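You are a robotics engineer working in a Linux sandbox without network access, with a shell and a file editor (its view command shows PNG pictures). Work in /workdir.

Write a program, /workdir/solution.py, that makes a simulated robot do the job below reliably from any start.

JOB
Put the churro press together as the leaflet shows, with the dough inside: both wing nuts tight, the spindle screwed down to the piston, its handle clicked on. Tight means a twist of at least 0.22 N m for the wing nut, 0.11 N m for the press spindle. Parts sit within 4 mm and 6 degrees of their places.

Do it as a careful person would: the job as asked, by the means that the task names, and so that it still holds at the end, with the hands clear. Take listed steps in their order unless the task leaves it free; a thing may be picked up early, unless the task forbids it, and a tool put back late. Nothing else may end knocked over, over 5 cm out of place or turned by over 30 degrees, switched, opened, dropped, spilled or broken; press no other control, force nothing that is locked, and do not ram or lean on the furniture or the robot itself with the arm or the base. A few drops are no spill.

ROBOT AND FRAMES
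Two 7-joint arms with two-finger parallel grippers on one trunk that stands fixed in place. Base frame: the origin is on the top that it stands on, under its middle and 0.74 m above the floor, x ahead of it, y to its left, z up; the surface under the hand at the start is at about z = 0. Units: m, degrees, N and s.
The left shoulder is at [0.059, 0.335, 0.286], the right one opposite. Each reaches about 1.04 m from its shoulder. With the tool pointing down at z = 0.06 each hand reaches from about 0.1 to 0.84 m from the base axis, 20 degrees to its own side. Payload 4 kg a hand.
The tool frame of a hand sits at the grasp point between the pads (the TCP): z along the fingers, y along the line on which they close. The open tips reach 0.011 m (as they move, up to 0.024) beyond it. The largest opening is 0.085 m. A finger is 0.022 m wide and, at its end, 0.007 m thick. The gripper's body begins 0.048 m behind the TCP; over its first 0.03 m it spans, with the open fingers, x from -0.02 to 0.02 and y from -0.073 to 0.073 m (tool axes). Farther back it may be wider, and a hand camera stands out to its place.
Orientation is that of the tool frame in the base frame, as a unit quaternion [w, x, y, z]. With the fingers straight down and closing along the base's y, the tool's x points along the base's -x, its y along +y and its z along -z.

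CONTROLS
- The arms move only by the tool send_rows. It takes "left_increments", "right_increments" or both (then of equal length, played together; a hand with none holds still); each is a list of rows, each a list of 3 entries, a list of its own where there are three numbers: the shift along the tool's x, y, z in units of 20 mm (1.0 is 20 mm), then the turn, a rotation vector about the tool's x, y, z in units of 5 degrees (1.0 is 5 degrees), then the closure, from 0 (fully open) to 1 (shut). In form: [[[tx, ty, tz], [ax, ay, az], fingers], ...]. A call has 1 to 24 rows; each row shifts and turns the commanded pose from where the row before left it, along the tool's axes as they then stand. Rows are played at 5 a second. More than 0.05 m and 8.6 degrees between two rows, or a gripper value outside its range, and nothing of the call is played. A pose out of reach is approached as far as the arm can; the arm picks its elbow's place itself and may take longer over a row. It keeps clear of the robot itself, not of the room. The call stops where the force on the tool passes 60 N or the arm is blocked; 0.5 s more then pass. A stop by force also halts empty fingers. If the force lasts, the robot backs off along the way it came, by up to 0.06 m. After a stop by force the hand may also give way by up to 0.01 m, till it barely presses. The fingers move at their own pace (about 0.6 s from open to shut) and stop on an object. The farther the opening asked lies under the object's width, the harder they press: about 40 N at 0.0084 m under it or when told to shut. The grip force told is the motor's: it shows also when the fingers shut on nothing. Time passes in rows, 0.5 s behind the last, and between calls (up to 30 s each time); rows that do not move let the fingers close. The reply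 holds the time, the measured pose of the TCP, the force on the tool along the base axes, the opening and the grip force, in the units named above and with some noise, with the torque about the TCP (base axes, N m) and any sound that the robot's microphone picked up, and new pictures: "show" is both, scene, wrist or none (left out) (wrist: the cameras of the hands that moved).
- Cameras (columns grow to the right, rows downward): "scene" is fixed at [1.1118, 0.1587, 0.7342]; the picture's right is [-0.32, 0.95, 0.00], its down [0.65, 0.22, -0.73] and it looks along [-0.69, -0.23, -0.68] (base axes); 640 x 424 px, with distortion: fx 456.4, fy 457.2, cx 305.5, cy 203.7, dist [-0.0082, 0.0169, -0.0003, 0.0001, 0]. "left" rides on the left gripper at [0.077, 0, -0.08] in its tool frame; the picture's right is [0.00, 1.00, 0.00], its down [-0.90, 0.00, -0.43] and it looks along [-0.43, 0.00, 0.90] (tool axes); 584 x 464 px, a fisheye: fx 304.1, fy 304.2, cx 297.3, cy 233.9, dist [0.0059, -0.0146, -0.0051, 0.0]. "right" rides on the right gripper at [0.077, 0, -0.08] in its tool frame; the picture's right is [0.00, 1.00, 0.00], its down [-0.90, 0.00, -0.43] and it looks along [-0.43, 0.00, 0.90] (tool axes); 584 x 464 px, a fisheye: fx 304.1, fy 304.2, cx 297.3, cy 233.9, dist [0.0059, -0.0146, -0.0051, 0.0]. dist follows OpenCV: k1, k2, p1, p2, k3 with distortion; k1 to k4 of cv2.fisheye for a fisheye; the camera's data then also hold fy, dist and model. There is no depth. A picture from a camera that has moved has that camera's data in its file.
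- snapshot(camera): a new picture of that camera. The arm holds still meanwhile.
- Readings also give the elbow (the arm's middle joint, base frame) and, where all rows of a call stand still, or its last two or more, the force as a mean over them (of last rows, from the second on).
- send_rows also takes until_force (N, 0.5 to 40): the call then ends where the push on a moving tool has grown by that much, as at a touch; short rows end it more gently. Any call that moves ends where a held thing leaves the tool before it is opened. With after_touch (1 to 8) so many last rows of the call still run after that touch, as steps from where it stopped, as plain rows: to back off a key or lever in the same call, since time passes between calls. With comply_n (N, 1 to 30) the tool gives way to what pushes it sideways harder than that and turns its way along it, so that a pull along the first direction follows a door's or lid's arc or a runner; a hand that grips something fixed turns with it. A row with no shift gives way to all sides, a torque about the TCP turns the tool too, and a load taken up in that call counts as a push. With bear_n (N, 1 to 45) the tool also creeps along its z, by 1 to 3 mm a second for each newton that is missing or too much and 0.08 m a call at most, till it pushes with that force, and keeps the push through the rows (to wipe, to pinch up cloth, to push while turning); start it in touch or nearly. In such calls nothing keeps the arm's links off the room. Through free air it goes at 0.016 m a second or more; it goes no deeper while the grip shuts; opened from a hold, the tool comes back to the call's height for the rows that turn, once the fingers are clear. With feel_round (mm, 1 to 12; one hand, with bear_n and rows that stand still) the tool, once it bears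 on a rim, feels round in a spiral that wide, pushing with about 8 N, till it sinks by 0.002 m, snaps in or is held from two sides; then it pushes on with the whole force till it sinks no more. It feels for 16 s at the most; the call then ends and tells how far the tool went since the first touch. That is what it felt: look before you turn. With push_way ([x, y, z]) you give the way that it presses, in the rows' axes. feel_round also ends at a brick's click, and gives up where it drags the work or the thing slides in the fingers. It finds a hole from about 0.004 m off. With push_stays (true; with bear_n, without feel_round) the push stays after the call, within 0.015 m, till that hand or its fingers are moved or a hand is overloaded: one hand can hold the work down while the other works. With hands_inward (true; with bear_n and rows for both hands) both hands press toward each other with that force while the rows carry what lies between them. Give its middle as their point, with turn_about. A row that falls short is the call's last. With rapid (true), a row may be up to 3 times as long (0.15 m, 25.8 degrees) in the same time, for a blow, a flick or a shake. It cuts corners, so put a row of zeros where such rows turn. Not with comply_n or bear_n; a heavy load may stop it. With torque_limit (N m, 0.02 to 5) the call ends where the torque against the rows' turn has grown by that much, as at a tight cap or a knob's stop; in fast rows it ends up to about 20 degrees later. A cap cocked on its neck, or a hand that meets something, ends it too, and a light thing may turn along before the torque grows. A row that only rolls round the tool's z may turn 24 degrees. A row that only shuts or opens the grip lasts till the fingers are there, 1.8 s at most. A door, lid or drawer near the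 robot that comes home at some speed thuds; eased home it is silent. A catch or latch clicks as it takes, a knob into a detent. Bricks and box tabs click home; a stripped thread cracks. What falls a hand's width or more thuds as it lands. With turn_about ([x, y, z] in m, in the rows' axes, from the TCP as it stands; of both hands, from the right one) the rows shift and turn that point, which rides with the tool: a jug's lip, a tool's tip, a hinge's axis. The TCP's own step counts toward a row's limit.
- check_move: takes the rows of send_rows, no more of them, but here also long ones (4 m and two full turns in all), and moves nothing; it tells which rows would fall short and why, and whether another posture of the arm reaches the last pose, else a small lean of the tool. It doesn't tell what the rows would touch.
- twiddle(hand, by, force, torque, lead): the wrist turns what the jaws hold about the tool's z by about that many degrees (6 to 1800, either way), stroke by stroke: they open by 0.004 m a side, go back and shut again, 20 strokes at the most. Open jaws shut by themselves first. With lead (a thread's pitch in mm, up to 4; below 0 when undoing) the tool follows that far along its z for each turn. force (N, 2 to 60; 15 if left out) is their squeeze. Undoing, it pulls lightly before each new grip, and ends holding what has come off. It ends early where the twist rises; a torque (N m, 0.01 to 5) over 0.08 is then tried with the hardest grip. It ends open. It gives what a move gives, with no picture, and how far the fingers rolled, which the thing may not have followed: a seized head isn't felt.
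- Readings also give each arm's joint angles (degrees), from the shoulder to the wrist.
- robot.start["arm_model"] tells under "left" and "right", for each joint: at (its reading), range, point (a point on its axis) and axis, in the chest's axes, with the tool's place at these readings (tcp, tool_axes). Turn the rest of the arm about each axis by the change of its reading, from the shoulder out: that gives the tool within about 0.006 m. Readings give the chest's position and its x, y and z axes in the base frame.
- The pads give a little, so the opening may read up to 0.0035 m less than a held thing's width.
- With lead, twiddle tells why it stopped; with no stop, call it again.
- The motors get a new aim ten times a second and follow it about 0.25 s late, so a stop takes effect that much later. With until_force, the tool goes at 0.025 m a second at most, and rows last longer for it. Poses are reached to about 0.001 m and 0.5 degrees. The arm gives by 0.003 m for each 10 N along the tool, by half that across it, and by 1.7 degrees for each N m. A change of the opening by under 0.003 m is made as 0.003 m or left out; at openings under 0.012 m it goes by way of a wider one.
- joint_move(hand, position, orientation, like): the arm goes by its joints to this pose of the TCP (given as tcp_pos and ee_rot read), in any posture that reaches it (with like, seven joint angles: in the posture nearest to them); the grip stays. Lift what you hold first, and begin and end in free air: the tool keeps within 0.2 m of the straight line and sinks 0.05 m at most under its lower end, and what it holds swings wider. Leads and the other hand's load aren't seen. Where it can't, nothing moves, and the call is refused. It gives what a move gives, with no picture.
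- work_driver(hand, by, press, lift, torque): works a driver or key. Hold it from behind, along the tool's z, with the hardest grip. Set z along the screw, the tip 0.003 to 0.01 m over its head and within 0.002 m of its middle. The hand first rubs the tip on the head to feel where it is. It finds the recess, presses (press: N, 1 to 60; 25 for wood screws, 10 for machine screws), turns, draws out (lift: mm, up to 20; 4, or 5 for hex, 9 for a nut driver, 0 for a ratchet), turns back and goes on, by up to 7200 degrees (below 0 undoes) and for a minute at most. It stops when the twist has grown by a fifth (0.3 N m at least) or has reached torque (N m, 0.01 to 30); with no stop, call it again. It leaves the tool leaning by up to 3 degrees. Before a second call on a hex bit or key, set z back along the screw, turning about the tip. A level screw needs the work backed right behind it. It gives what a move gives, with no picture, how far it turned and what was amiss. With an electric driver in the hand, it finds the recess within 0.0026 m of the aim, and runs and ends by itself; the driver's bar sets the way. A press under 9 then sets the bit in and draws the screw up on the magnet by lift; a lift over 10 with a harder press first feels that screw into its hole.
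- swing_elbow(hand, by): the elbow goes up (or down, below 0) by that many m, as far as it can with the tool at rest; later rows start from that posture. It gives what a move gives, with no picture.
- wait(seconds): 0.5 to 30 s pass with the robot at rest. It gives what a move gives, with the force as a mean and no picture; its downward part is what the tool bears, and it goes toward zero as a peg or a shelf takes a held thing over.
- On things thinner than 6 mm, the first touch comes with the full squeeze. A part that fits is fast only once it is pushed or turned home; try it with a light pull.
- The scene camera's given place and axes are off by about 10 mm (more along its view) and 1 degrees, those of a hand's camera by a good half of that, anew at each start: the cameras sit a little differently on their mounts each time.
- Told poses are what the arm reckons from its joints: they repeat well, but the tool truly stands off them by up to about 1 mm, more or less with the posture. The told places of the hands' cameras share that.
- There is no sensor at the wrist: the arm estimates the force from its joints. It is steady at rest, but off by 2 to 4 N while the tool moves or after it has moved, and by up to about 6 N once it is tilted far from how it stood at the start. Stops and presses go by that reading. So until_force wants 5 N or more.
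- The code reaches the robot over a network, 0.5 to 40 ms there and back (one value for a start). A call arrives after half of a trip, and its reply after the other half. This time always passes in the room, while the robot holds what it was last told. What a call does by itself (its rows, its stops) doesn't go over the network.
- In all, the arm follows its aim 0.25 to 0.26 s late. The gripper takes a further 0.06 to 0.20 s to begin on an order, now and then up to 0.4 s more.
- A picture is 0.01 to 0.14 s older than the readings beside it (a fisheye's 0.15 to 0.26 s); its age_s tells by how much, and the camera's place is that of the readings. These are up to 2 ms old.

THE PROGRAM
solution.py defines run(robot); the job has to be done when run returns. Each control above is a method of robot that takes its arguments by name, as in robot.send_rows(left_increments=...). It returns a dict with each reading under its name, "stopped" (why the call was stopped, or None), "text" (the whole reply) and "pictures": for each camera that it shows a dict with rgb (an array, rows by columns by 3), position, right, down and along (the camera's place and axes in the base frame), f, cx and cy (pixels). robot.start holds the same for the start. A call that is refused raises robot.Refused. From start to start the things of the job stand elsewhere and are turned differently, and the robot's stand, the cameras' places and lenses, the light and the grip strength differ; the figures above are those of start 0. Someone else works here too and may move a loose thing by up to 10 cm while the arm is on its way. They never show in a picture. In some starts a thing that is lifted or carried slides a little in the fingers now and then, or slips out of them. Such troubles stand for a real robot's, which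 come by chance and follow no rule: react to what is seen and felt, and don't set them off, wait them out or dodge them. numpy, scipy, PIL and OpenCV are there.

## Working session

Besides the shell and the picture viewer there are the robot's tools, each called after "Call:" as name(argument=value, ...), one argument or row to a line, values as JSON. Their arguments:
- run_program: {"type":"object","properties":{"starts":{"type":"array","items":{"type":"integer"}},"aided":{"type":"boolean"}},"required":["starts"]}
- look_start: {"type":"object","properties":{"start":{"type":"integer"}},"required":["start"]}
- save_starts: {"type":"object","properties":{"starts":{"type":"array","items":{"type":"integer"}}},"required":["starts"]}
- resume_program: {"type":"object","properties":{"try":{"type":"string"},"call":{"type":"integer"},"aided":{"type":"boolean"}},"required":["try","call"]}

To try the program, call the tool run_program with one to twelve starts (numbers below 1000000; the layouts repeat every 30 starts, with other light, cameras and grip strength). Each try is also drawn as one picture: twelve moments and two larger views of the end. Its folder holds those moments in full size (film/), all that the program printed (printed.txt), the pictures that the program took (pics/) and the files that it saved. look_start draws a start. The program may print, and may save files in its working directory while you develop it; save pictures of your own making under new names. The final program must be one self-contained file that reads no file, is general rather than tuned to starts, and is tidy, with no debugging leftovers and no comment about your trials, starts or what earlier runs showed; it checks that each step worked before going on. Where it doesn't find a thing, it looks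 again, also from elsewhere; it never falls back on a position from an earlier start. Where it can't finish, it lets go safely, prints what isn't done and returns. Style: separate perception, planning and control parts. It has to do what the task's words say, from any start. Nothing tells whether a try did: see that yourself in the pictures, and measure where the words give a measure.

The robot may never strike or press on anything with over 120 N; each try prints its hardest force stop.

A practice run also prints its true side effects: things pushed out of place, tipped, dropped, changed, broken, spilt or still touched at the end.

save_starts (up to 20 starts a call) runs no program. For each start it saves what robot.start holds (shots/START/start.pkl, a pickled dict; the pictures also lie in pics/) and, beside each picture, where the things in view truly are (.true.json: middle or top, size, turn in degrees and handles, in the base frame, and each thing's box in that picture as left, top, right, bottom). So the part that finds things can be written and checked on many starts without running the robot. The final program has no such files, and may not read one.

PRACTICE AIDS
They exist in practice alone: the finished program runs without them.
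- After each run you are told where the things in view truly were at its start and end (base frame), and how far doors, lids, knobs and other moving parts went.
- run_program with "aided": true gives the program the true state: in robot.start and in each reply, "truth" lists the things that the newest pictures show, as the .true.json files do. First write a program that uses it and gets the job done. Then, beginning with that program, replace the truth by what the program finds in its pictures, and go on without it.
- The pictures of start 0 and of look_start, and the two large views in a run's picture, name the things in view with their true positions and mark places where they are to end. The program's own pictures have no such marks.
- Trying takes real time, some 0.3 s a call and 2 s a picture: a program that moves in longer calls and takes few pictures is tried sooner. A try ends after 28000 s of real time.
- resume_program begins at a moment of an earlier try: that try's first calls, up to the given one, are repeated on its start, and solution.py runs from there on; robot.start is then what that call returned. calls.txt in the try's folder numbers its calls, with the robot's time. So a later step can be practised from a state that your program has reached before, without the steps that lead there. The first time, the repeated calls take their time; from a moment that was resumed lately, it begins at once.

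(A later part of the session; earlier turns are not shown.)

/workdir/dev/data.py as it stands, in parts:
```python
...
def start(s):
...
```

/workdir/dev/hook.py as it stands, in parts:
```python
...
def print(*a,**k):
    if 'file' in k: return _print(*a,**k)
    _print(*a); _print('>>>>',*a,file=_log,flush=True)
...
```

View /workdir/runs/041_start122/film.png

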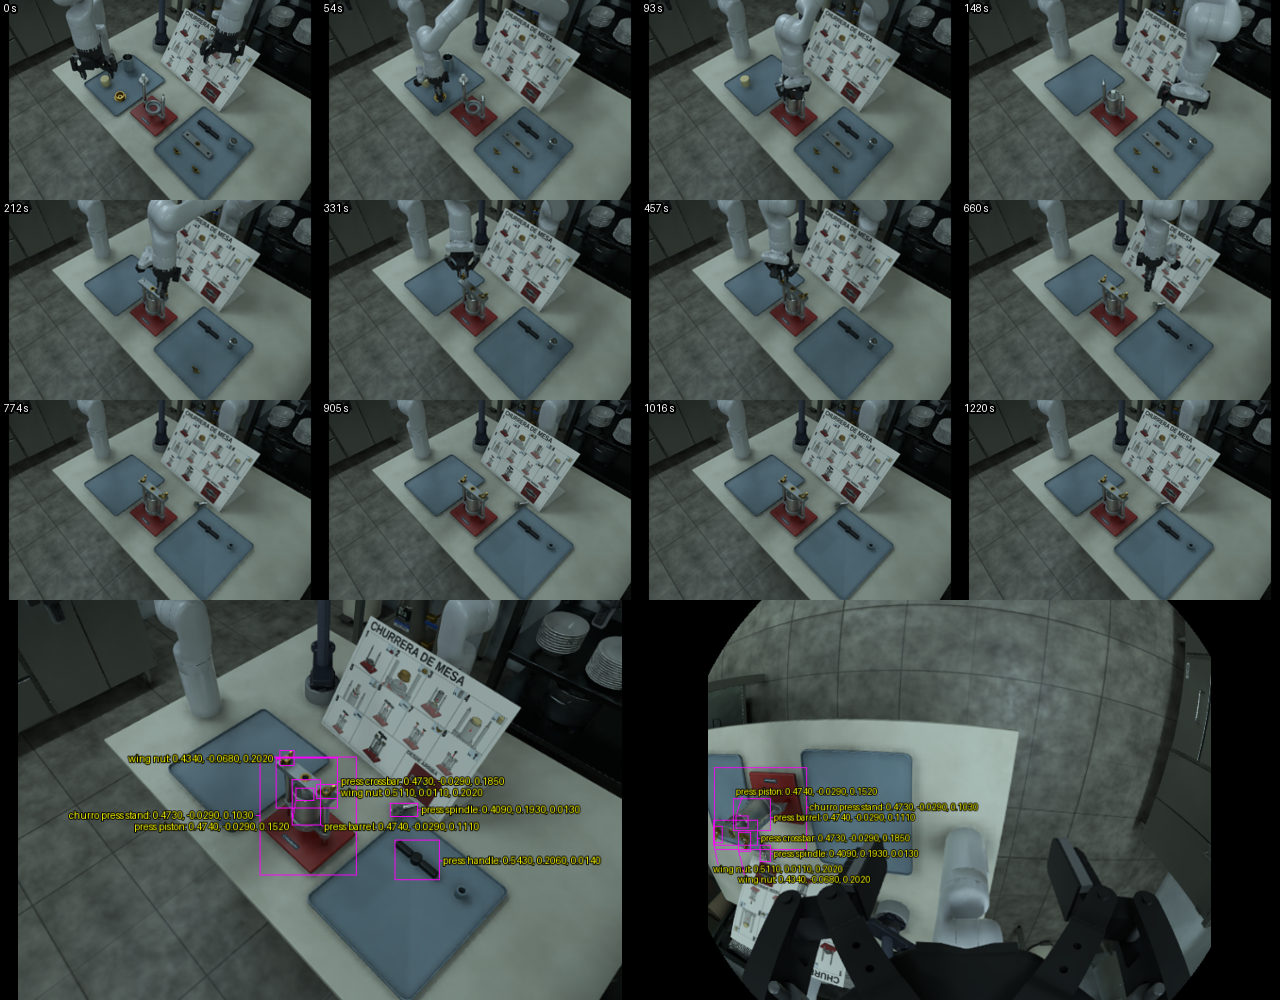

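```bash
cd /workdir; python - <<'EOF'
import cv2,numpy as np
names="382_left 384_left 387_left 398_left 400_left 401_left 403_left 404_left 407_left 408_left 410_left 431_left 454_left 461_left 483_right 492_left".split()
ims=[]
for n in names:
    im=cv2.imread(f'runs/041_start122/pics/{n}.png'); im=cv2.resize(im,(438,348)); im=np.clip(im*1.3,0,255).astype(np.uint8); cv2.putText(im,n,(5,20),0,0.6,(0,255,255),2); ims.append(im)
cv2.imwrite('pics/t.png',np.vstack([np.hstack(ims[i:i+4]) for i in range(0,16,4)]))
EOF
sed -n '340,440p' runs/041_start122/calls.txt | tr '\n' ';' | cut -c1-3000
```

```text
340 493.0 s snapshot;341 497.1 s send_rows;342 497.1 s snapshot;343 498.3 s send_rows;344 499.4 s send_rows;345 499.4 s snapshot;346 500.6 s send_rows;347 502.3 s send_rows;348 503.6 s send_rows;349 504.7 s send_rows;350 508.0 s send_rows;351 509.1 s send_rows;352 510.4 s send_rows;353 511.8 s send_rows;354 512.6 s joint_move;355 512.6 s snapshot;356 517.2 s send_rows;357 517.2 s snapshot;358 517.2 s snapshot;359 521.0 s send_rows;360 521.0 s snapshot;361 521.0 s snapshot;362 526.3 s send_rows;363 527.5 s send_rows;364 527.5 s snapshot;365 527.5 s snapshot;366 532.6 s send_rows;367 532.6 s snapshot;368 537.6 s send_rows;369 542.3 s send_rows;370 542.4 s snapshot;371 546.1 s send_rows;372 546.1 s snapshot;373 551.7 s send_rows;374 552.4 s send_rows;375 552.4 s snapshot;376 556.0 s send_rows;377 556.0 s snapshot;378 561.8 s send_rows;379 563.9 s send_rows;380 567.9 s joint_move;381 570.5 s joint_move;382 570.5 s snapshot;383 572.4 s check_move;384 577.7 s send_rows;385 579.6 s send_rows;386 579.6 s snapshot;387 579.7 s check_move;388 583.8 s send_rows;389 583.8 s snapshot;390 583.8 s check_move;391 588.0 s send_rows;392 588.0 s snapshot;393 618.0 s check_move;394 623.3 s send_rows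;395 625.4 s send_rows;396 625.4 s snapshot;397 625.5 s check_move;398 629.8 s send_rows;399 629.8 s snapshot;400 629.8 s check_move;401 634.1 s send_rows;402 634.1 s snapshot;403 660.1 s check_move;404 664.0 s send_rows;405 664.8 s swing_elbow;406 666.1 s send_rows;407 666.1 s snapshot;408 667.3 s send_rows;409 669.5 s send_rows;410 670.5 s send_rows;411 671.8 s send_rows;412 672.5 s joint_move;413 675.2 s send_rows;414 675.2 s snapshot;415 680.2 s send_rows;416 681.5 s joint_move;417 682.3 s joint_move;418 682.4 s snapshot;419 684.3 s check_move;420 689.6 s send_rows;421 691.5 s send_rows;422 691.6 s snapshot;423 691.6 s check_move;424 695.9 s send_rows;425 695.9 s snapshot;426 695.9 s check_move;427 700.1 s send_rows;428 700.1 s snapshot;429 731.8 s send_rows;430 731.8 s check_move;431 737.8 s send_rows;432 738.9 s send_rows;433 741.0 s swing_elbow;434 742.4 s send_rows;435 742.4 s snapshot;436 743.5 s send_rows;437 745.6 s send_rows;438 746.8 s send_rows;439 748.1 s send_rows;440 748.8 s joint_move;
```

View /workdir/pics/t.png

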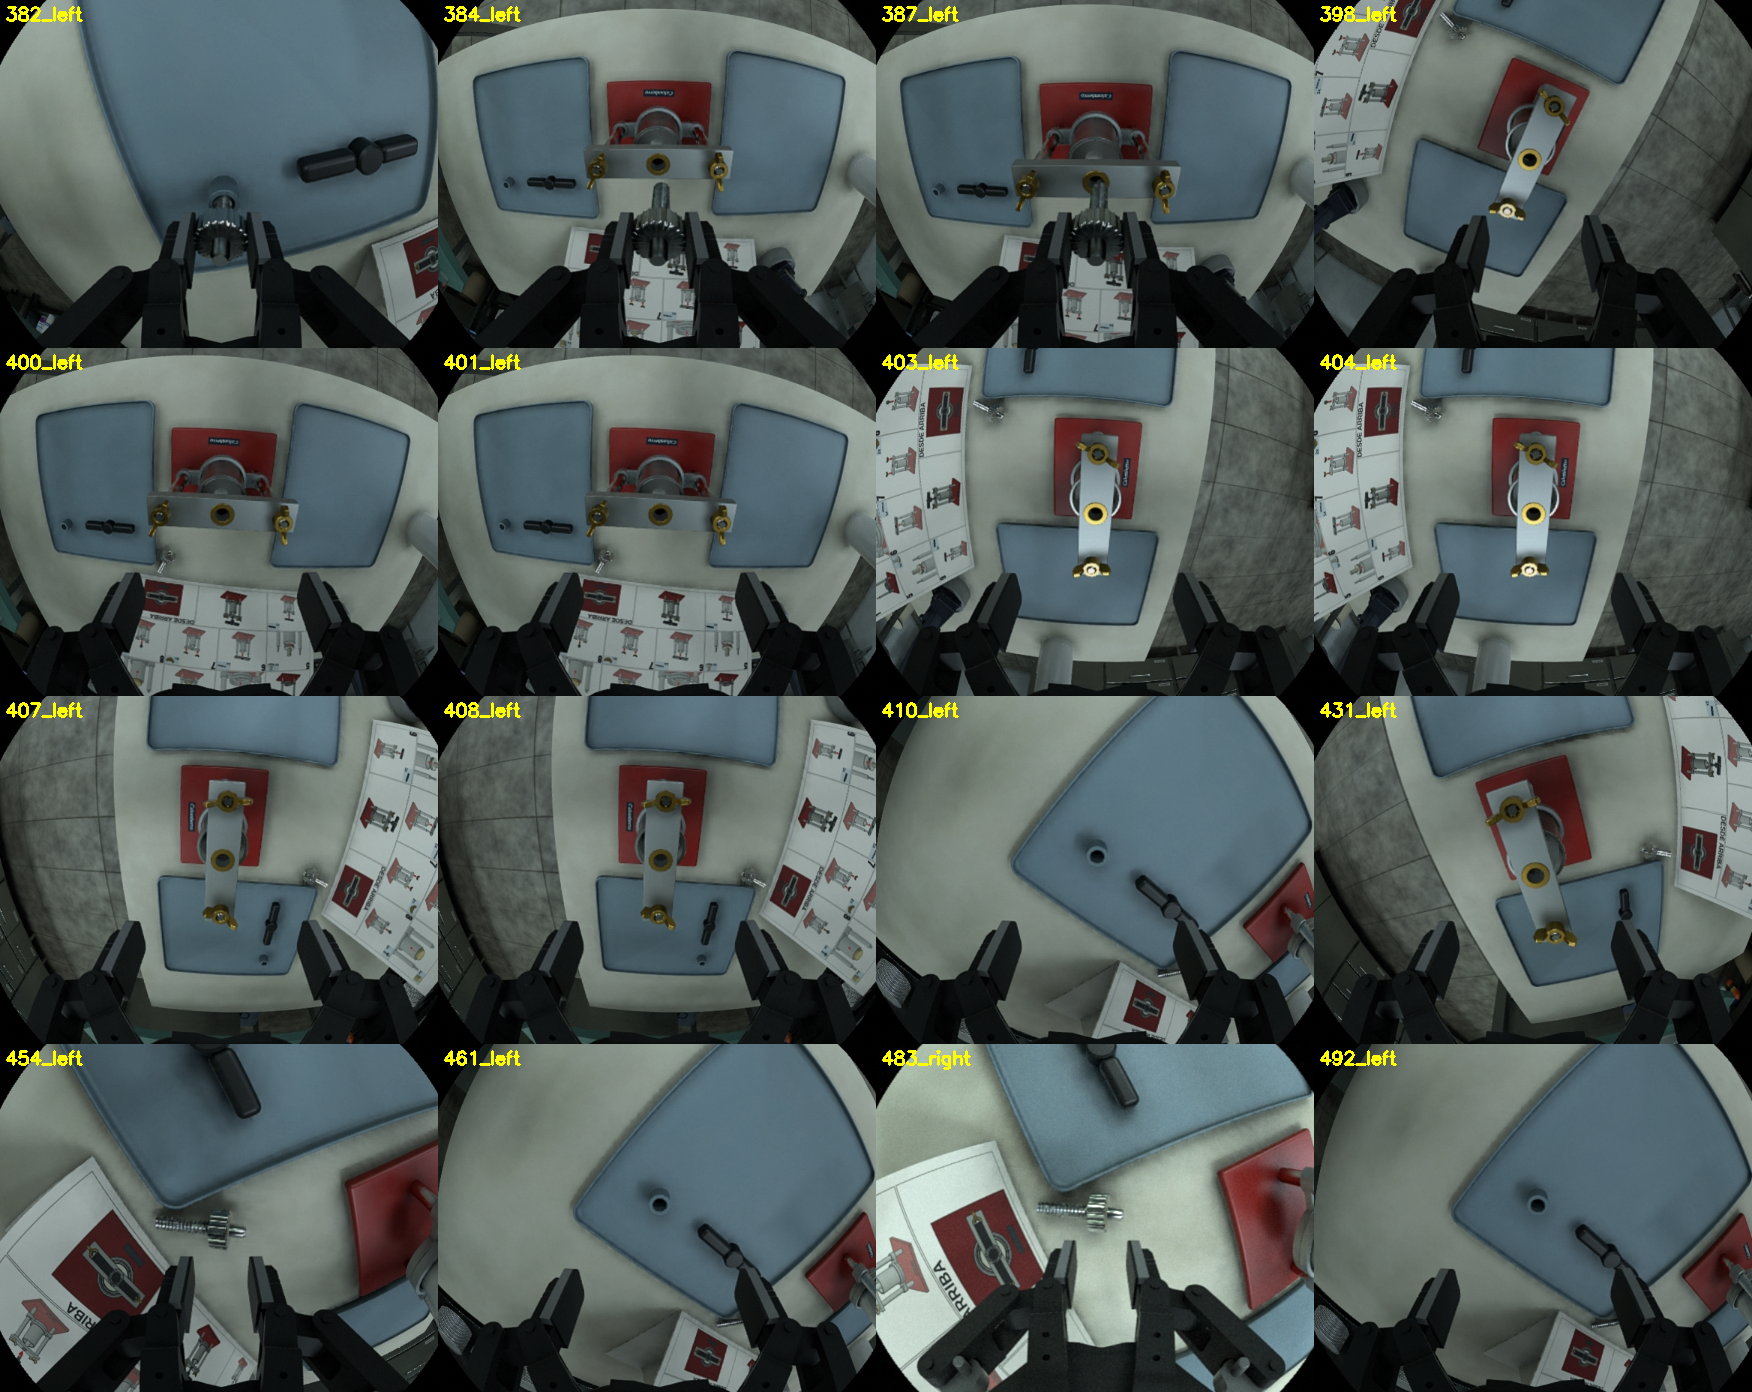

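```bash
cd /workdir; cat dev/resume.py; sed -n 1,200p dev/hook.py | cut -c1-230
```

```text
# ---- practice only: goes on after a slip of part number RESUME ----
class _R:
    def __init__(s,r):
        s.r=r; s.Refused=r.Refused; s.start=dict(r.wait(seconds=0.5)); s.start['pictures']={c:r.snapshot(camera=c)['pictures'][c] for c in('scene','left','right')}
        s.start['arm_model']={'left':{'point':[0,[0.0611,0.3353,0]]},'right':{'point':[0,[0.0599,-0.3354,0]]}}
    def __getattr__(s,k): return getattr(s.r,k)
_ready0=Job.get_ready
def _ready(self):
    _ready0(self); self.bench.stand=Thing(STAND,shift(*R_STAND[:2])@turn('z',R_STAND[2]))
    for p in PARTS[:RESUME]: self.bench.fitted[p]=shift(p.x*MM,0,p.seat*MM)@turn('z',0)
    self.astray.add(PARTS[RESUME].model); self.bench.fixtures['holder']=Thing(SPINDLE_HOLDER,shift(*R_AT,0.004))
Job.get_ready=_ready
_fp1=Job.fit_part
def _fp(self,part):
    if PARTS.index(part)<RESUME: return
    if PARTS.index(part)==RESUME and not self.trail: self.trail=[np.array([*R_AT,0.004])]
    _fp1(self,part)
Job.fit_part=_fp
_run1=run
def run(robot): _run1(_R(robot))
RESUME,R_AT,R_STAND=7,(0.633,0.286),(0.481,-0.031,39)


# ---- development hook (not part of the final program) ----
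import sys, pickle, time, traceback
_N={'churro press stand':STAND,'star nozzle':NOZZLE,'press barrel':BARREL,'churro dough plug':DOUGH,'press piston':PISTON,'press crossbar':CROSSBAR,'wing nut':NUT,'press spindle':SPINDLE,'press handle':HANDLE}
_NM={TRAY:'tray',TRAY_RIM:'rim',SPINDLE_HOLDER:'holder',STAND:'stand',NOZZLE:'nozzle',BARREL:'barrel',DOUGH:'dough',PISTON:'piston',CROSSBAR:'crossbar',NUT:'nut',SPINDLE:'spindle',HANDLE:'handle'}
_S=dict(truth=[],n=0,fits=[],pics={},t=0)
_log=open('log.txt','w')
def _w(*a): print(*a,file=_log,flush=True)
def _where(k=3):
    fs=[f.name for f in traceback.extract_stack()[:-2] if f.name not in('<genexpr>','<listcomp>','<lambda>','_call','_fit','run','_run','<module>')]
    return '.'.join(fs[-k:])
_call0=Link.call
def _call(self,control,**a):
    r=_call0(self,control,**a); _S['n']+=1
    if r.get('truth') is not None: _S['truth']=r['truth']
    side=a.get('hand') or a.get('camera') or ('left' if 'left_increments' in a else 'right'); l=self.readings
    if side=='scene' or control=='check_move': _w(_S['n'],control,side,r['text'][:150] if control=='check_move' else ''); return r
    T=frame(l[side+'_tcp_pos'],Rotation.from_quat(np.roll(l[side+'_ee_rot'],-1)).as_matrix())
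    rows=a.get(side+'_increments'); opt=' '.join(f'{k}={v}' for k,v in a.items() if k in('until_force','bear_n','feel_round','torque_limit'))
    extra=' | '.join(x for x in r['text'].split('\n') if x.startswith('heard') or 'first touch' in x)
    if control!='snapshot':
        _w(f"{_S['n']} t{l['time_s']:.0f} {side[0].upper()} {_where()} {control if control!='send_rows' else len(rows)} {opt} p{(T[:3,3]*1e3).round(1).tolist()} y{yaw_of(T):.0f} J7 {l[side+'_joint angles'][6]:.0f} J3 {l[side+'_joi
    else: _w(_S['n'],'snapshot',side,_where(2))
    return r
Link.call=_call
_fit0=fit
def _fit(thing,view,others,slack):
    if _S.get('quiet'): return _fit0(thing,view,others,slack)
    out=_fit0(thing,view,others,slack); w=_where(2); m=thing.model
    tr=[t for t in _S['truth'] if _N.get(t['name']) is m]; e=''; tp=None
    if tr:
        c=carry(out.pose,(0,0,m.height/2)); t=min(tr,key=lambda t:norm(c-t['centre'])); tp=t
        e=f"err{((c[:2]-t['centre'][:2])*1e3).round(1).tolist()} z{out.place[2]*1e3-t['foot_top_z'][0]*1e3:.1f} yaw{wrap(2*(heading(out.pose)-t['yaw']))/2 if not m.is_round else 0:.1f} ttilt{t['tilt']}"
    if 'search' not in w or out.worth>0.5:
        d=inv(thing.pose)@out.pose
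        _w(f"      fit {w} {_NM[m]} q{out.worth:.2f} at{(out.place*1e3).round(1).tolist()} h{heading(out.pose):.1f} tilt{slant(out.pose):.1f} moved{(d[:3,3]*1e3).round(1).tolist()} {e}")
    key=id(view.picture['rgb'])
    if key not in _S['pics']: _S['pics'][key]=(_S['n'],view.picture)
    _S['fits'].append(dict(n=_S['pics'][key][0],where=w,model=_NM[m],guess=thing.pose,pose=out.pose,worth=out.worth,slack=slack,mount=view.camera.mount.copy(),white=view.camera.white,
        hand=view.hand and view.hand.pose,gap=view.hand and 2*view.hand.model.shapes[3].low[1],others=[(_NM[o.model],o.pose) for o in others],truth=tp))
    return out
fit=_fit
_cal0=calibrate
def calibrate(camera,sightings,bench):
    s,q=_cal0(camera,sightings,bench); m=camera.mount
    _w('      CAL',(s.place*1e3).round(1),round(heading(s.pose),1),'q%.2f'%q,(m[:3,3]*1e3).round(1),(Rotation.from_matrix(m[:3,:3]).as_rotvec()*1e3).round(1)); return s,q
_choose0=Job.choose
def _choose(self,found):
    p=_choose0(self,found)
    _w(f'      PLAN {p.side} cost {p.cost:.1f} of {len(found)} best {min(x.cost for x in found):.1f} tilt {180-slant(p.tool):.0f} yaw {yaw_of(p.tool):.0f} at {(p.tool[:3,3]*1e3).round()}', f'way {p.way_round}' if isinstance(p,Plan
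Job.choose=_choose
for _m,_a in ALL_ROUND.items(): _NM[_a]=_NM[_m]
def _vs(thing):
    m=[k for k,a in ALL_ROUND.items() if thing.model in(k,a)][0]; c=carry(thing.pose,middle_of(ALL_ROUND[m])); tr=[t for t in _S['truth'] if _N.get(t['name']) is m]
    s=f"{_NM[m]} q{thing.worth:.2f} at {(c*1e3).round()} tilt {slant(thing.pose):.0f}"
    if tr: t=min(tr,key=lambda t:norm(c-t['centre'])); s+=f" TRUE tilt {t['tilt']} err {((c-t['centre'])*1e3).round(1)}"
    return s
def _keep(kind,views,**k):
    _S.setdefault('kept',[]).append(dict(kind=kind,n=_S['n'],truth=_S['truth'],views=[dict(pic=dict(v.picture,rgb=cv2.imencode('.png',v.picture['rgb'])[1]),hand=v.hand and v.hand.pose,gap=v.hand and 2*v.hand.model.shapes[3].low[1]
    pickle.dump(_S['kept'],open('kept.pkl','wb'))
_sf0=search_fallen
def search_fallen(model,views,spots,others):
    t0=time.time(); _S['quiet']=1; t=_sf0(model,views,spots,others); _S['quiet']=0
    _w('      SEARCH',len(views),'views',len(spots),'tiles at',(spots.mean(0)*1e3).round(),'->',t and _vs(t),f'{time.time()-t0:.0f}s')
    _keep('search',views,model=_NM[model],spots=spots,others=[(_NM[o.model],o.pose) for o in others],pose=t and t.pose); return t
_fp0=fit_pinched
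def fit_pinched(thing,tool,views,others):
    _S['quiet']=1; t=_fp0(thing,tool,views,others); _S['quiet']=0; d=apart(t.pose,thing.pose)
    _w('      PINCHED',_vs(t),f'moved {d[0]*1e3:.1f} {d[1]:.0f}'); _keep('pinched',views,model=_NM[thing.model],guess=thing.pose,tool=tool,giver_gap=2*others[0].model.shapes[3].low[1],pose=t.pose); return t
_ls0=Job.likely_spots
def _ls(self,part):
    r=_ls0(self,part); _w('      SPOTS',[(x*1e3).round().astype(int).tolist() for x in r[:7]],'leaflet',[((l.place[:2]*1e3).round(),round(heading(l.pose))) for l in self.bench.fixtures.values()],[(t['name'][-8:],t['centre'],t.get(
Job.likely_spots=_ls
_print=print
def print(*a,**k):
    if 'file' in k: return _print(*a,**k)
    _print(*a); _print('>>>>',*a,file=_log,flush=True)
_run0=run
def run(robot):
    t0=time.time()
    try: _run0(robot)
    except BaseException:
        _w(traceback.format_exc()); _print(traceback.format_exc()[-900:])
    pics={n:dict(p,rgb=cv2.imencode('.png',p['rgb'])[1]) for n,p in _S['pics'].values()}
    pickle.dump(dict(fits=_S['fits'],pics=pics),open('fits.pkl','wb')); _w('real',round(time.time()-t0))
```

```bash
cd /workdir; cat > solution.py <<'EOF'
import cv2
def run(robot):
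    print(robot.start["text"][:900])
    r=robot.snapshot(camera="left"); cv2.imwrite("a.png",r["pictures"]["left"]["rgb"][...,::-1])
    s=robot.snapshot(camera="scene"); cv2.imwrite("b.png",s["pictures"]["scene"]["rgb"][...,::-1])
    for t in r.get("truth",[]):
        if "spindle" in t["name"] or "crossbar" in t["name"]: print({k:t[k] for k in("name","centre","tilt","foot_top_z") if k in t})
EOF
```

```text
(no output)
```

Call:
resume_program(
  try="041_start122",
  call=347,
  aided=true,
)

```text
start 122: the program ran to its end; ended at 502 s after 2 calls; force stops 0; side effects: cp spindle is still touched; picture: runs/042_start122/film.png
truly, at the start (base frame, m): churro press stand middle [0.472, -0.028, 0.103], turned 45.0 degrees; star nozzle middle [0.375, -0.191, 0.014], turned 45.0 degrees; press barrel middle [0.187, -0.166, 0.048], turned 45.0 degrees; churro dough plug middle [0.293, -0.272, 0.027], turned 45.0 degrees; press piston middle [0.269, -0.085, 0.028], turned 45.0 degrees; press crossbar middle [0.613, 0.155, 0.011], turned 44.0 degrees; wing nut middle [0.646, 0.07, 0.014], turned 44.0 degrees; wing nut middle [0.718, 0.139, 0.014], turned 44.0 degrees; press spindle middle [0.619, 0.286, 0.04], turned 44.0 degrees; press handle middle [0.543, 0.206, 0.014], turned 44.0 degrees; leaflet middle [0.223, 0.207, 0.133], turned 40.0 degrees; churro press tray middle [0.624, 0.18, 0.013], turned 44.0 degrees; churro press tray middle [0.279, -0.18, 0.006], turned 45.0 degrees
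truly, at the end (base frame, m): churro press stand middle [0.473, -0.029, 0.103], turned 45.0 degrees; press barrel middle [0.474, -0.029, 0.111], turned 77.0 degrees; press piston middle [0.474, -0.029, 0.152], turned 46.0 degrees; press crossbar middle [0.473, -0.029, 0.185], turned 45.0 degrees; wing nut middle [0.511, 0.011, 0.202], turned -71.0 degrees; wing nut middle [0.434, -0.068, 0.202], turned -37.0 degrees; press spindle middle [0.476, -0.033, 0.228], turned 60.0 degrees; press handle middle [0.543, 0.206, 0.014], turned 44.0 degrees; churro press tray middle [0.279, -0.18, 0.006], turned 45.0 degrees; churro press tray middle [0.623, 0.18, 0.013], turned 44.0 degrees; leaflet middle [0.223, 0.207, 0.133], turned 40.0 degrees
time_s: 502.3
left_tcp_pos: [0.4772, -0.0338, 0.2608]
left_ee_rot: [0.001, 0.928, -0.373, -0.007]
left_contact_force: [-1.1, -0.4, 1.6]
left_torque: [0.21, -0.17, 0.06]
left_finger_gap: 0.0292
left_grasp_force: 43.3
left_joint angles: [53.4, 37.1, 25.2, 64.8, -15.3, 82.0, 13.4]
left_elbow: [0.217, 0.128, 0.62]
right_tcp_pos: [0.2701, -0.51, 0.4204]
right_ee_rot: [0.002, 0.942, -0.336, -0.001]
right_contact_force: [-0.2, -0.8, 0.7]
right_torque: [0.19, 0.03, -0.02]
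right_finger_gap: 0.0853
right_grasp_force: 0.0
right_joint angles: [-44.6, -4.9, -3.6, 90.3, 0.0, 94.5, 1.7]
right_elbow: [0.0299, -0.3078, 0.7049]
left joints allow a turn about the tool's z of: [180.0, -210.0]
chest position: [-0.0001, -0.0001, 0.2859]
chest axes: [[1.0, 0.0, 0.0], [0.0, 1.0, 0.0], [0.0, 0.0, 1.0]]
stopped in row 6 (left hand): the force on the tool changed by as much as was asked; the commanded pose now lie
{'name': 'press crossbar', 'centre': [0.473, -0.029, 0.185], 'tilt': 0, 'foot_top_z': [0.178, 0.192]}
{'name': 'press spindle', 'centre': [0.476, -0.033, 0.228], 'tilt': 2, 'foot_top_z': [0.191, 0.265]}
```

Call:
resume_program(
  try="041_start122",
  call=348,
  aided=true,
)

```text
start 122: the program ran to its end; ended at 504 s after 2 calls; force stops 0; side effects: cp spindle is still touched; picture: runs/043_start122/film.png
truly, at the start (base frame, m): churro press stand middle [0.472, -0.028, 0.103], turned 45.0 degrees; star nozzle middle [0.375, -0.191, 0.014], turned 45.0 degrees; press barrel middle [0.187, -0.166, 0.048], turned 45.0 degrees; churro dough plug middle [0.293, -0.272, 0.027], turned 45.0 degrees; press piston middle [0.269, -0.085, 0.028], turned 45.0 degrees; press crossbar middle [0.613, 0.155, 0.011], turned 44.0 degrees; wing nut middle [0.646, 0.07, 0.014], turned 44.0 degrees; wing nut middle [0.718, 0.139, 0.014], turned 44.0 degrees; press spindle middle [0.619, 0.286, 0.04], turned 44.0 degrees; press handle middle [0.543, 0.206, 0.014], turned 44.0 degrees; leaflet middle [0.223, 0.207, 0.133], turned 40.0 degrees; churro press tray middle [0.624, 0.18, 0.013], turned 44.0 degrees; churro press tray middle [0.279, -0.18, 0.006], turned 45.0 degrees
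truly, at the end (base frame, m): churro press stand middle [0.473, -0.029, 0.103], turned 45.0 degrees; press barrel middle [0.474, -0.029, 0.111], turned 77.0 degrees; press piston middle [0.474, -0.029, 0.152], turned 46.0 degrees; press crossbar middle [0.473, -0.029, 0.185], turned 45.0 degrees; wing nut middle [0.511, 0.011, 0.202], turned -71.0 degrees; wing nut middle [0.434, -0.068, 0.202], turned -37.0 degrees; press spindle middle [0.478, -0.032, 0.228], turned -8.0 degrees; press handle middle [0.543, 0.206, 0.014], turned 44.0 degrees; churro press tray middle [0.279, -0.18, 0.006], turned 45.0 degrees; churro press tray middle [0.623, 0.18, 0.013], turned 44.0 degrees; leaflet middle [0.223, 0.207, 0.133], turned 40.0 degrees
time_s: 503.6
left_tcp_pos: [0.4781, -0.0337, 0.261]
left_ee_rot: [0.001, -0.564, 0.826, -0.002]
left_contact_force: [0.5, 0.0, 0.5]
left_torque: [0.04, 0.03, -0.13]
left_finger_gap: 0.0292
left_grasp_force: 43.3
left_joint angles: [26.8, 38.4, -28.7, 64.5, 17.7, 80.9, 58.5]
left_elbow: [0.294, 0.218, 0.617]
right_tcp_pos: [0.2702, -0.51, 0.4204]
right_ee_rot: [0.002, 0.942, -0.336, -0.001]
right_contact_force: [-0.2, -0.7, 0.7]
right_torque: [0.17, 0.04, -0.01]
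right_finger_gap: 0.0853
right_grasp_force: 0.0
right_joint angles: [-44.6, -4.9, -3.6, 90.3, 0.0, 94.5, 1.7]
right_elbow: [0.0299, -0.3078, 0.7049]
left joints allow a turn about the tool's z of: [130.0, -260.0]
chest position: [-0.0001, -0.0001, 0.2859]
chest axes: [[1.0, 0.0, 0.0], [0.0, 1.0, 0.0], [0.0, 0.0, 1.0]]
{'name': 'press crossbar', 'centre': [0.473, -0.029, 0.185], 'tilt': 0, 'foot_top_z': [0.178, 0.192]}
{'name': 'press spindle', 'centre': [0.478, -0.032, 0.228], 'tilt': 2, 'foot_top_z': [0.192, 0.264]}
```

Call:
resume_program(
  try="041_start122",
  call=349,
  aided=true,
)

```text
start 122: the program ran to its end; ended at 505 s after 2 calls; force stops 0; side effects: none; picture: runs/044_start122/film.png
truly, at the start (base frame, m): churro press stand middle [0.472, -0.028, 0.103], turned 45.0 degrees; star nozzle middle [0.375, -0.191, 0.014], turned 45.0 degrees; press barrel middle [0.187, -0.166, 0.048], turned 45.0 degrees; churro dough plug middle [0.293, -0.272, 0.027], turned 45.0 degrees; press piston middle [0.269, -0.085, 0.028], turned 45.0 degrees; press crossbar middle [0.613, 0.155, 0.011], turned 44.0 degrees; wing nut middle [0.646, 0.07, 0.014], turned 44.0 degrees; wing nut middle [0.718, 0.139, 0.014], turned 44.0 degrees; press spindle middle [0.619, 0.286, 0.04], turned 44.0 degrees; press handle middle [0.543, 0.206, 0.014], turned 44.0 degrees; leaflet middle [0.223, 0.207, 0.133], turned 40.0 degrees; churro press tray middle [0.624, 0.18, 0.013], turned 44.0 degrees; churro press tray middle [0.279, -0.18, 0.006], turned 45.0 degrees
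truly, at the end (base frame, m): churro press stand middle [0.473, -0.029, 0.103], turned 45.0 degrees; press barrel middle [0.474, -0.029, 0.111], turned 77.0 degrees; press piston middle [0.474, -0.029, 0.152], turned 46.0 degrees; press crossbar middle [0.473, -0.029, 0.185], turned 45.0 degrees; wing nut middle [0.511, 0.011, 0.202], turned -71.0 degrees; wing nut middle [0.434, -0.068, 0.202], turned -37.0 degrees; press spindle middle [0.449, 0.055, 0.026], turned -7.0 degrees; press handle middle [0.543, 0.206, 0.014], turned 44.0 degrees; churro press tray middle [0.279, -0.18, 0.006], turned 45.0 degrees; churro press tray middle [0.623, 0.18, 0.013], turned 44.0 degrees; leaflet middle [0.223, 0.207, 0.133], turned 40.0 degrees
time_s: 504.7
left_tcp_pos: [0.4771, -0.0338, 0.2611]
left_ee_rot: [0.001, -0.564, 0.826, -0.002]
left_contact_force: [0.8, -0.2, 0.6]
left_mean force: [0.69, -0.02, 0.58]
left_torque: [0.15, 0.12, -0.13]
left_finger_gap: 0.0532
left_grasp_force: 0.0
left_joint angles: [26.9, 38.3, -28.5, 64.7, 17.6, 80.8, 58.5]
left_elbow: [0.2929, 0.2182, 0.6181]
right_tcp_pos: [0.2701, -0.5102, 0.4204]
right_ee_rot: [0.002, 0.942, -0.336, -0.001]
right_contact_force: [-0.2, -0.7, 0.6]
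right_mean force: [-0.19, -0.71, 0.64]
right_torque: [0.16, 0.03, -0.01]
right_finger_gap: 0.0853
right_grasp_force: 0.0
right_joint angles: [-44.6, -4.9, -3.6, 90.3, 0.0, 94.5, 1.7]
right_elbow: [0.0301, -0.3081, 0.7051]
left joints allow a turn about the tool's z of: [130.0, -260.0]
chest position: [-0.0001, -0.0001, 0.2859]
chest axes: [[1.0, 0.0, 0.0], [0.0, 1.0, 0.0], [0.0, 0.0, 1.0]]
{'name': 'press crossbar', 'centre': [0.473, -0.029, 0.185], 'tilt': 0, 'foot_top_z': [0.178, 0.192]}
{'name': 'press spindle', 'centre': [0.454, 0.039, 0.107], 'tilt': 135, 'foot_top_z': [0.068, 0.147]}
```

```bash
cd /workdir; ./mk.sh; sed -n '150,330p' src/2_perception.py
```

```text
2276 solution.py
        for cosine, sine, point, tangent in edges:
            angle = 2 * (np.arctan2(tangent[1], tangent[0]) + np.radians(yaw))
            score -= window(cosine, point) * float(np.cos(angle) / len(edges))
            score -= window(sine, point) * float(np.sin(angle) / len(edges))
        for paint, point in paints:
            score += window(paint, point) / len(paints)
        best_yaw[score > best] = yaw
        best = np.maximum(best, score)
    poses, near = [], int(0.012 / step)
    for _ in range(count):
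        i, j = np.unravel_index(np.argmax(best), best.shape)
        poses.append(shift(*grid[rim + i, rim + j], z) @ turn("z", best_yaw[i, j]))
        best[max(0, i - near):i + near + 1, max(0, j - near):j + near + 1] = -np.inf
    return poses


@dataclass
class Trace:
    """Points of a model's outline and the edges of one picture that they are paired with."""
    view: View
    points: np.ndarray
    pixels: np.ndarray
    normals: np.ndarray
    weights: np.ndarray

    def misses(self, pose, mount=None):
        return ((self.view.project(carry(pose, self.points), mount) - self.pixels) * self.normals).sum(1)

    def hits(self, pose):
        return (np.abs(self.misses(pose)) < 1.1) * np.minimum(1, 3 * self.weights)


def near_edges(model, eye):
    """Points and tangents along the edges that the model does not itself hide from an eye in its own frame."""
    lines = [found for shape in model.shapes for found in shape.lines(shape.edges, eye)]
    points, tangents = (np.vstack(column) for column in zip(*lines))
    seen = ~hides(Thing(model, np.eye(4)), points, eye, -0.3 * MM)
    return points[seen], tangents[seen]


def outline(thing, view, others):
    """The points of the thing's outline that the view shows, in its own frame, their pixels and normals there."""
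    points, tangents = near_edges(thing.model, carry(inv(thing.pose), view.eye))
    world = carry(thing.pose, points)
    seen = view.shows(world, others)
    pixels = view.project(world[seen])
    along = view.project(carry(thing.pose, points + 1e-4 * tangents)[seen]) - pixels
    return points[seen], pixels, along[:, ::-1] * (-1, 1) / (norm(along, axis=1, keepdims=True) + 1e-12)


def edge_peaks(view, pixels, normals, span):
    """Steps across an outline and, for each of its points, how sure it is that an edge lies at each step."""
    steps = np.arange(-span - 2, span + 2.01, 0.25)
    across, along = pixels[:, None] + normals[:, None] * steps[:, None], normals[:, None, ::-1] * (1, -1)
    profile = sum(view.sample(across + k * along) for k in (-1, 0, 1)) / 3
    slope = 4 * norm(gaussian_filter1d(profile, 2.8, axis=1, order=1), axis=2)
    slope /= np.sqrt(gaussian_filter1d(profile.mean(2), 8, axis=1))
    peak = (slope >= np.roll(slope, 1, 1)) & (slope > np.roll(slope, -1, 1)) & (np.abs(steps) <= span)
    excess = np.maximum(slope - 0.02, 0)
    return steps, peak * excess / (excess + 0.04)


def trace(thing, view, others, span=2):
    """Pairs each visible point of the thing's outline with an edge within span pixels."""
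    points, pixels, normals = outline(thing, view, others)
    if len(points) == 0:
        return Trace(view, points, pixels, normals, np.zeros(0))
    steps, peaks = edge_peaks(view, pixels, normals, span)
    pick = np.argmax(peaks * np.exp(-0.85 * (steps / span) ** 2), 1)
    return Trace(view, points, pixels + normals * steps[pick, None], normals, peaks[np.arange(len(points)), pick])


def sweep(thing, view, others, slack):
    """Tries all shifts and headings within the slack and gives the one that puts most of the outline on edges."""
    points, pixels, normals = outline(thing, view, others)
    if len(points) == 0:
        return np.zeros(6)
    found = Trace(view, points, pixels, normals, None)
    rates = np.stack([found.misses(thing.pose @ nudge(1e-5 * unit)) / 1e-5 for unit in np.eye(6)])
    travel = np.sqrt((rates ** 2).mean(1)) * slack
    span = min(np.ceil(np.abs(rates.T * slack).sum(1).max()), 40)
    steps, peaks = edge_peaks(view, pixels, normals, span)
    best, rows = np.zeros(6), np.arange(len(points))
    counts = np.clip(np.rint(travel / 0.8), 0, (9, 9, 3, 0, 0, 3)).astype(int)
    reach = slack * (counts > 0)
    for _ in range(2):
        pace = reach / np.maximum(counts, 1)
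        blur = max(0.7, 0.5 * (pace * travel / np.maximum(slack, 1e-9)).max())
        merit = gaussian_filter1d(peaks, 4 * blur, axis=1) * 10 * blur
        tries = np.stack(np.meshgrid(*(np.arange(-n, n + 1) for n in counts)), -1).reshape(-1, 6) * pace + best
        index = np.clip(np.rint((tries @ rates - steps[0]) * 4), 0, len(steps) - 1).astype(int)
        score = np.minimum(merit, 1)[rows, index].mean(1) - 0.03 * ((tries / np.maximum(slack, 1e-9)) ** 2).sum(1)
        best, reach, counts = tries[np.argmax(score)], pace * 1.5, np.minimum(counts, 3)
    return best


def solve(misses, weights, slack, values, tolerance):
    """Robust least squares; slack tells how far each value is expected to stray from zero.

    Neighbouring edge points share their errors, so together they count only as a few dozen would.
    """
    for _ in range(3):
        miss = misses(values)
        slope = np.stack([(misses(values + 1e-5 * unit) - miss) / 1e-5 for unit in np.eye(len(values))], 1)
        trust = weights / (1 + (miss / tolerance) ** 2) * 400 / max(len(miss), 40)
        firmness = 1 / np.maximum(slack, 1e-6) ** 2
        values = values - np.linalg.solve(slope.T * trust @ slope + np.diag(firmness),
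                                          slope.T * trust @ miss + firmness * values)
    return values


def quality(thing, view, others):
    """From 0 to 1: how much of the outline lies on edges."""
    found = trace(thing, view, others)
    return found.hits(thing.pose).mean() if len(found.points) >= FEWEST_POINTS else 0.0


def likeness(thing, view, others):
    """From 0.2 to 1: how much of the thing's faces has its colour."""
    shares = []
    for shape in thing.model.shapes:
        if shape.colour in COLOURS:
            face = carry(thing.pose, shape.face())
            face = face[view.shows(face, others) & ~hides(thing, face, view.eye, -0.3 * MM)]
            if len(face):
                shares += list(has_colour(view.sample(view.project(face)[None]), shape.colour)[0])
    return min(1, 0.2 + np.mean(shares)) if shares else 1


def fit(thing, view, others, slack):
    """The thing, moved so that its outline lies on the picture's edges."""
    slack = slack * [1, 1, 1, 1, 1, not thing.model.is_round]
    values = sweep(thing, view, others, slack)
    for _ in range(2):
        found = trace(Thing(thing.model, thing.pose @ nudge(values)), view, others)
        if len(found.points) < FEWEST_POINTS:
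            return Thing(thing.model, thing.pose)
        values = solve(lambda v: found.misses(thing.pose @ nudge(v)), found.weights, slack / 2, values, 0.6)
    moved = Thing(thing.model, thing.pose @ nudge(values))
    moved.worth = quality(moved, view, others)
    return moved


def share_shown(thing, view, others):
    """How much of the thing's top the view shows."""
    tops = [points for shape in thing.model.shapes if shape.edges for points, _ in shape.lines("t")]
    return view.shows(carry(thing.pose, np.vstack(tops)), others).mean()


def on_tray(thing, view, others):
    """From 0.2 to 1: how much the ground round the thing looks like a tray."""
    ring = carry(thing.pose, circle(0, 0, 0, norm(rims(thing.model)[:, :2], axis=1).max() + 0.012)[0])
    ring = ring[view.shows(ring, [thing, *others])]
    return min(1, 0.2 + 1.5 * has_colour(view.sample(view.project(ring)[None]), "tray").mean()) if len(ring) else 0.2


def search(model, view, centre, radius, others):
    """Things of this model that stand upright on a tray near the centre."""
    fits = [fit(Thing(model, pose), view, others, ON_TABLE) for pose in propose(model, view, centre, radius, TRAY_FLOOR, 3)]
    for thing in fits:
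        thing.worth *= likeness(thing, view, others) * on_tray(thing, view, others)
    return [thing for thing in fits if thing.worth > GOOD_FIT and share_shown(thing, view, others) > 0.6]


def patches(views, colour, centre, radius):
    """Middles and areas of the patches of one colour on the table, the largest first."""
    step = 5 * MM
    grid = square_grid(centre, radius, step)
    votes, seen = 0, 0
    for view in views:
        image, inside = view.top_view(grid, shift(z=TRAY_FLOOR))
        if view.hand:
            inside &= ~hides(view.hand, np.insert(grid.reshape(-1, 2), 2, 0, 1), view.eye, 0).reshape(inside.shape)
        votes, seen = votes + has_colour(image, colour) * inside, seen + inside
    mask = cv2.morphologyEx((votes > 0.45 * seen).astype(np.uint8), cv2.MORPH_OPEN, np.ones((3, 3)))
    _, _, stats, middles = cv2.connectedComponentsWithStats(mask)
    found = [(grid[0, 0] + step * middle[::-1], area * step ** 2) for middle, area in zip(middles[1:], stats[1:, 4])]
    return sorted(found, key=lambda patch: -patch[1])


def calibrate(camera, sightings, bench):
```

Call:
run_program(
  starts=[122],
  aided=true,
)

```text
start 122: the program ran to its end; ended at 639 s after 409 calls; force stops 0; side effects: none; picture: runs/045_start122/film.png
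truly, at the start (base frame, m): churro press stand middle [0.472, -0.028, 0.103], turned 45.0 degrees; star nozzle middle [0.375, -0.191, 0.014], turned 45.0 degrees; press barrel middle [0.187, -0.166, 0.048], turned 45.0 degrees; churro dough plug middle [0.293, -0.272, 0.027], turned 45.0 degrees; press piston middle [0.269, -0.085, 0.028], turned 45.0 degrees; press crossbar middle [0.613, 0.155, 0.011], turned 44.0 degrees; wing nut middle [0.646, 0.07, 0.014], turned 44.0 degrees; wing nut middle [0.718, 0.139, 0.014], turned 44.0 degrees; press spindle middle [0.619, 0.286, 0.04], turned 44.0 degrees; press handle middle [0.543, 0.206, 0.014], turned 44.0 degrees; leaflet middle [0.223, 0.207, 0.133], turned 40.0 degrees; churro press tray middle [0.624, 0.18, 0.013], turned 44.0 degrees; churro press tray middle [0.279, -0.18, 0.006], turned 45.0 degrees
truly, at the end (base frame, m): churro press stand middle [0.473, -0.028, 0.103], turned 45.0 degrees; press barrel middle [0.474, -0.029, 0.111], turned 75.0 degrees; press piston middle [0.475, -0.029, 0.152], turned 45.0 degrees; press crossbar middle [0.473, -0.029, 0.185], turned 45.0 degrees; wing nut middle [0.512, 0.011, 0.202], turned -73.0 degrees; wing nut middle [0.434, -0.067, 0.202], turned -56.0 degrees; press spindle middle [0.473, -0.029, 0.212], turned 57.0 degrees; press handle middle [0.473, -0.029, 0.246], turned 46.0 degrees
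nozzle: done
barrel: done
dough: done
piston: done
crossbar: done
first wing nut: done
second wing nut: done
spindle: done
handle: done
```

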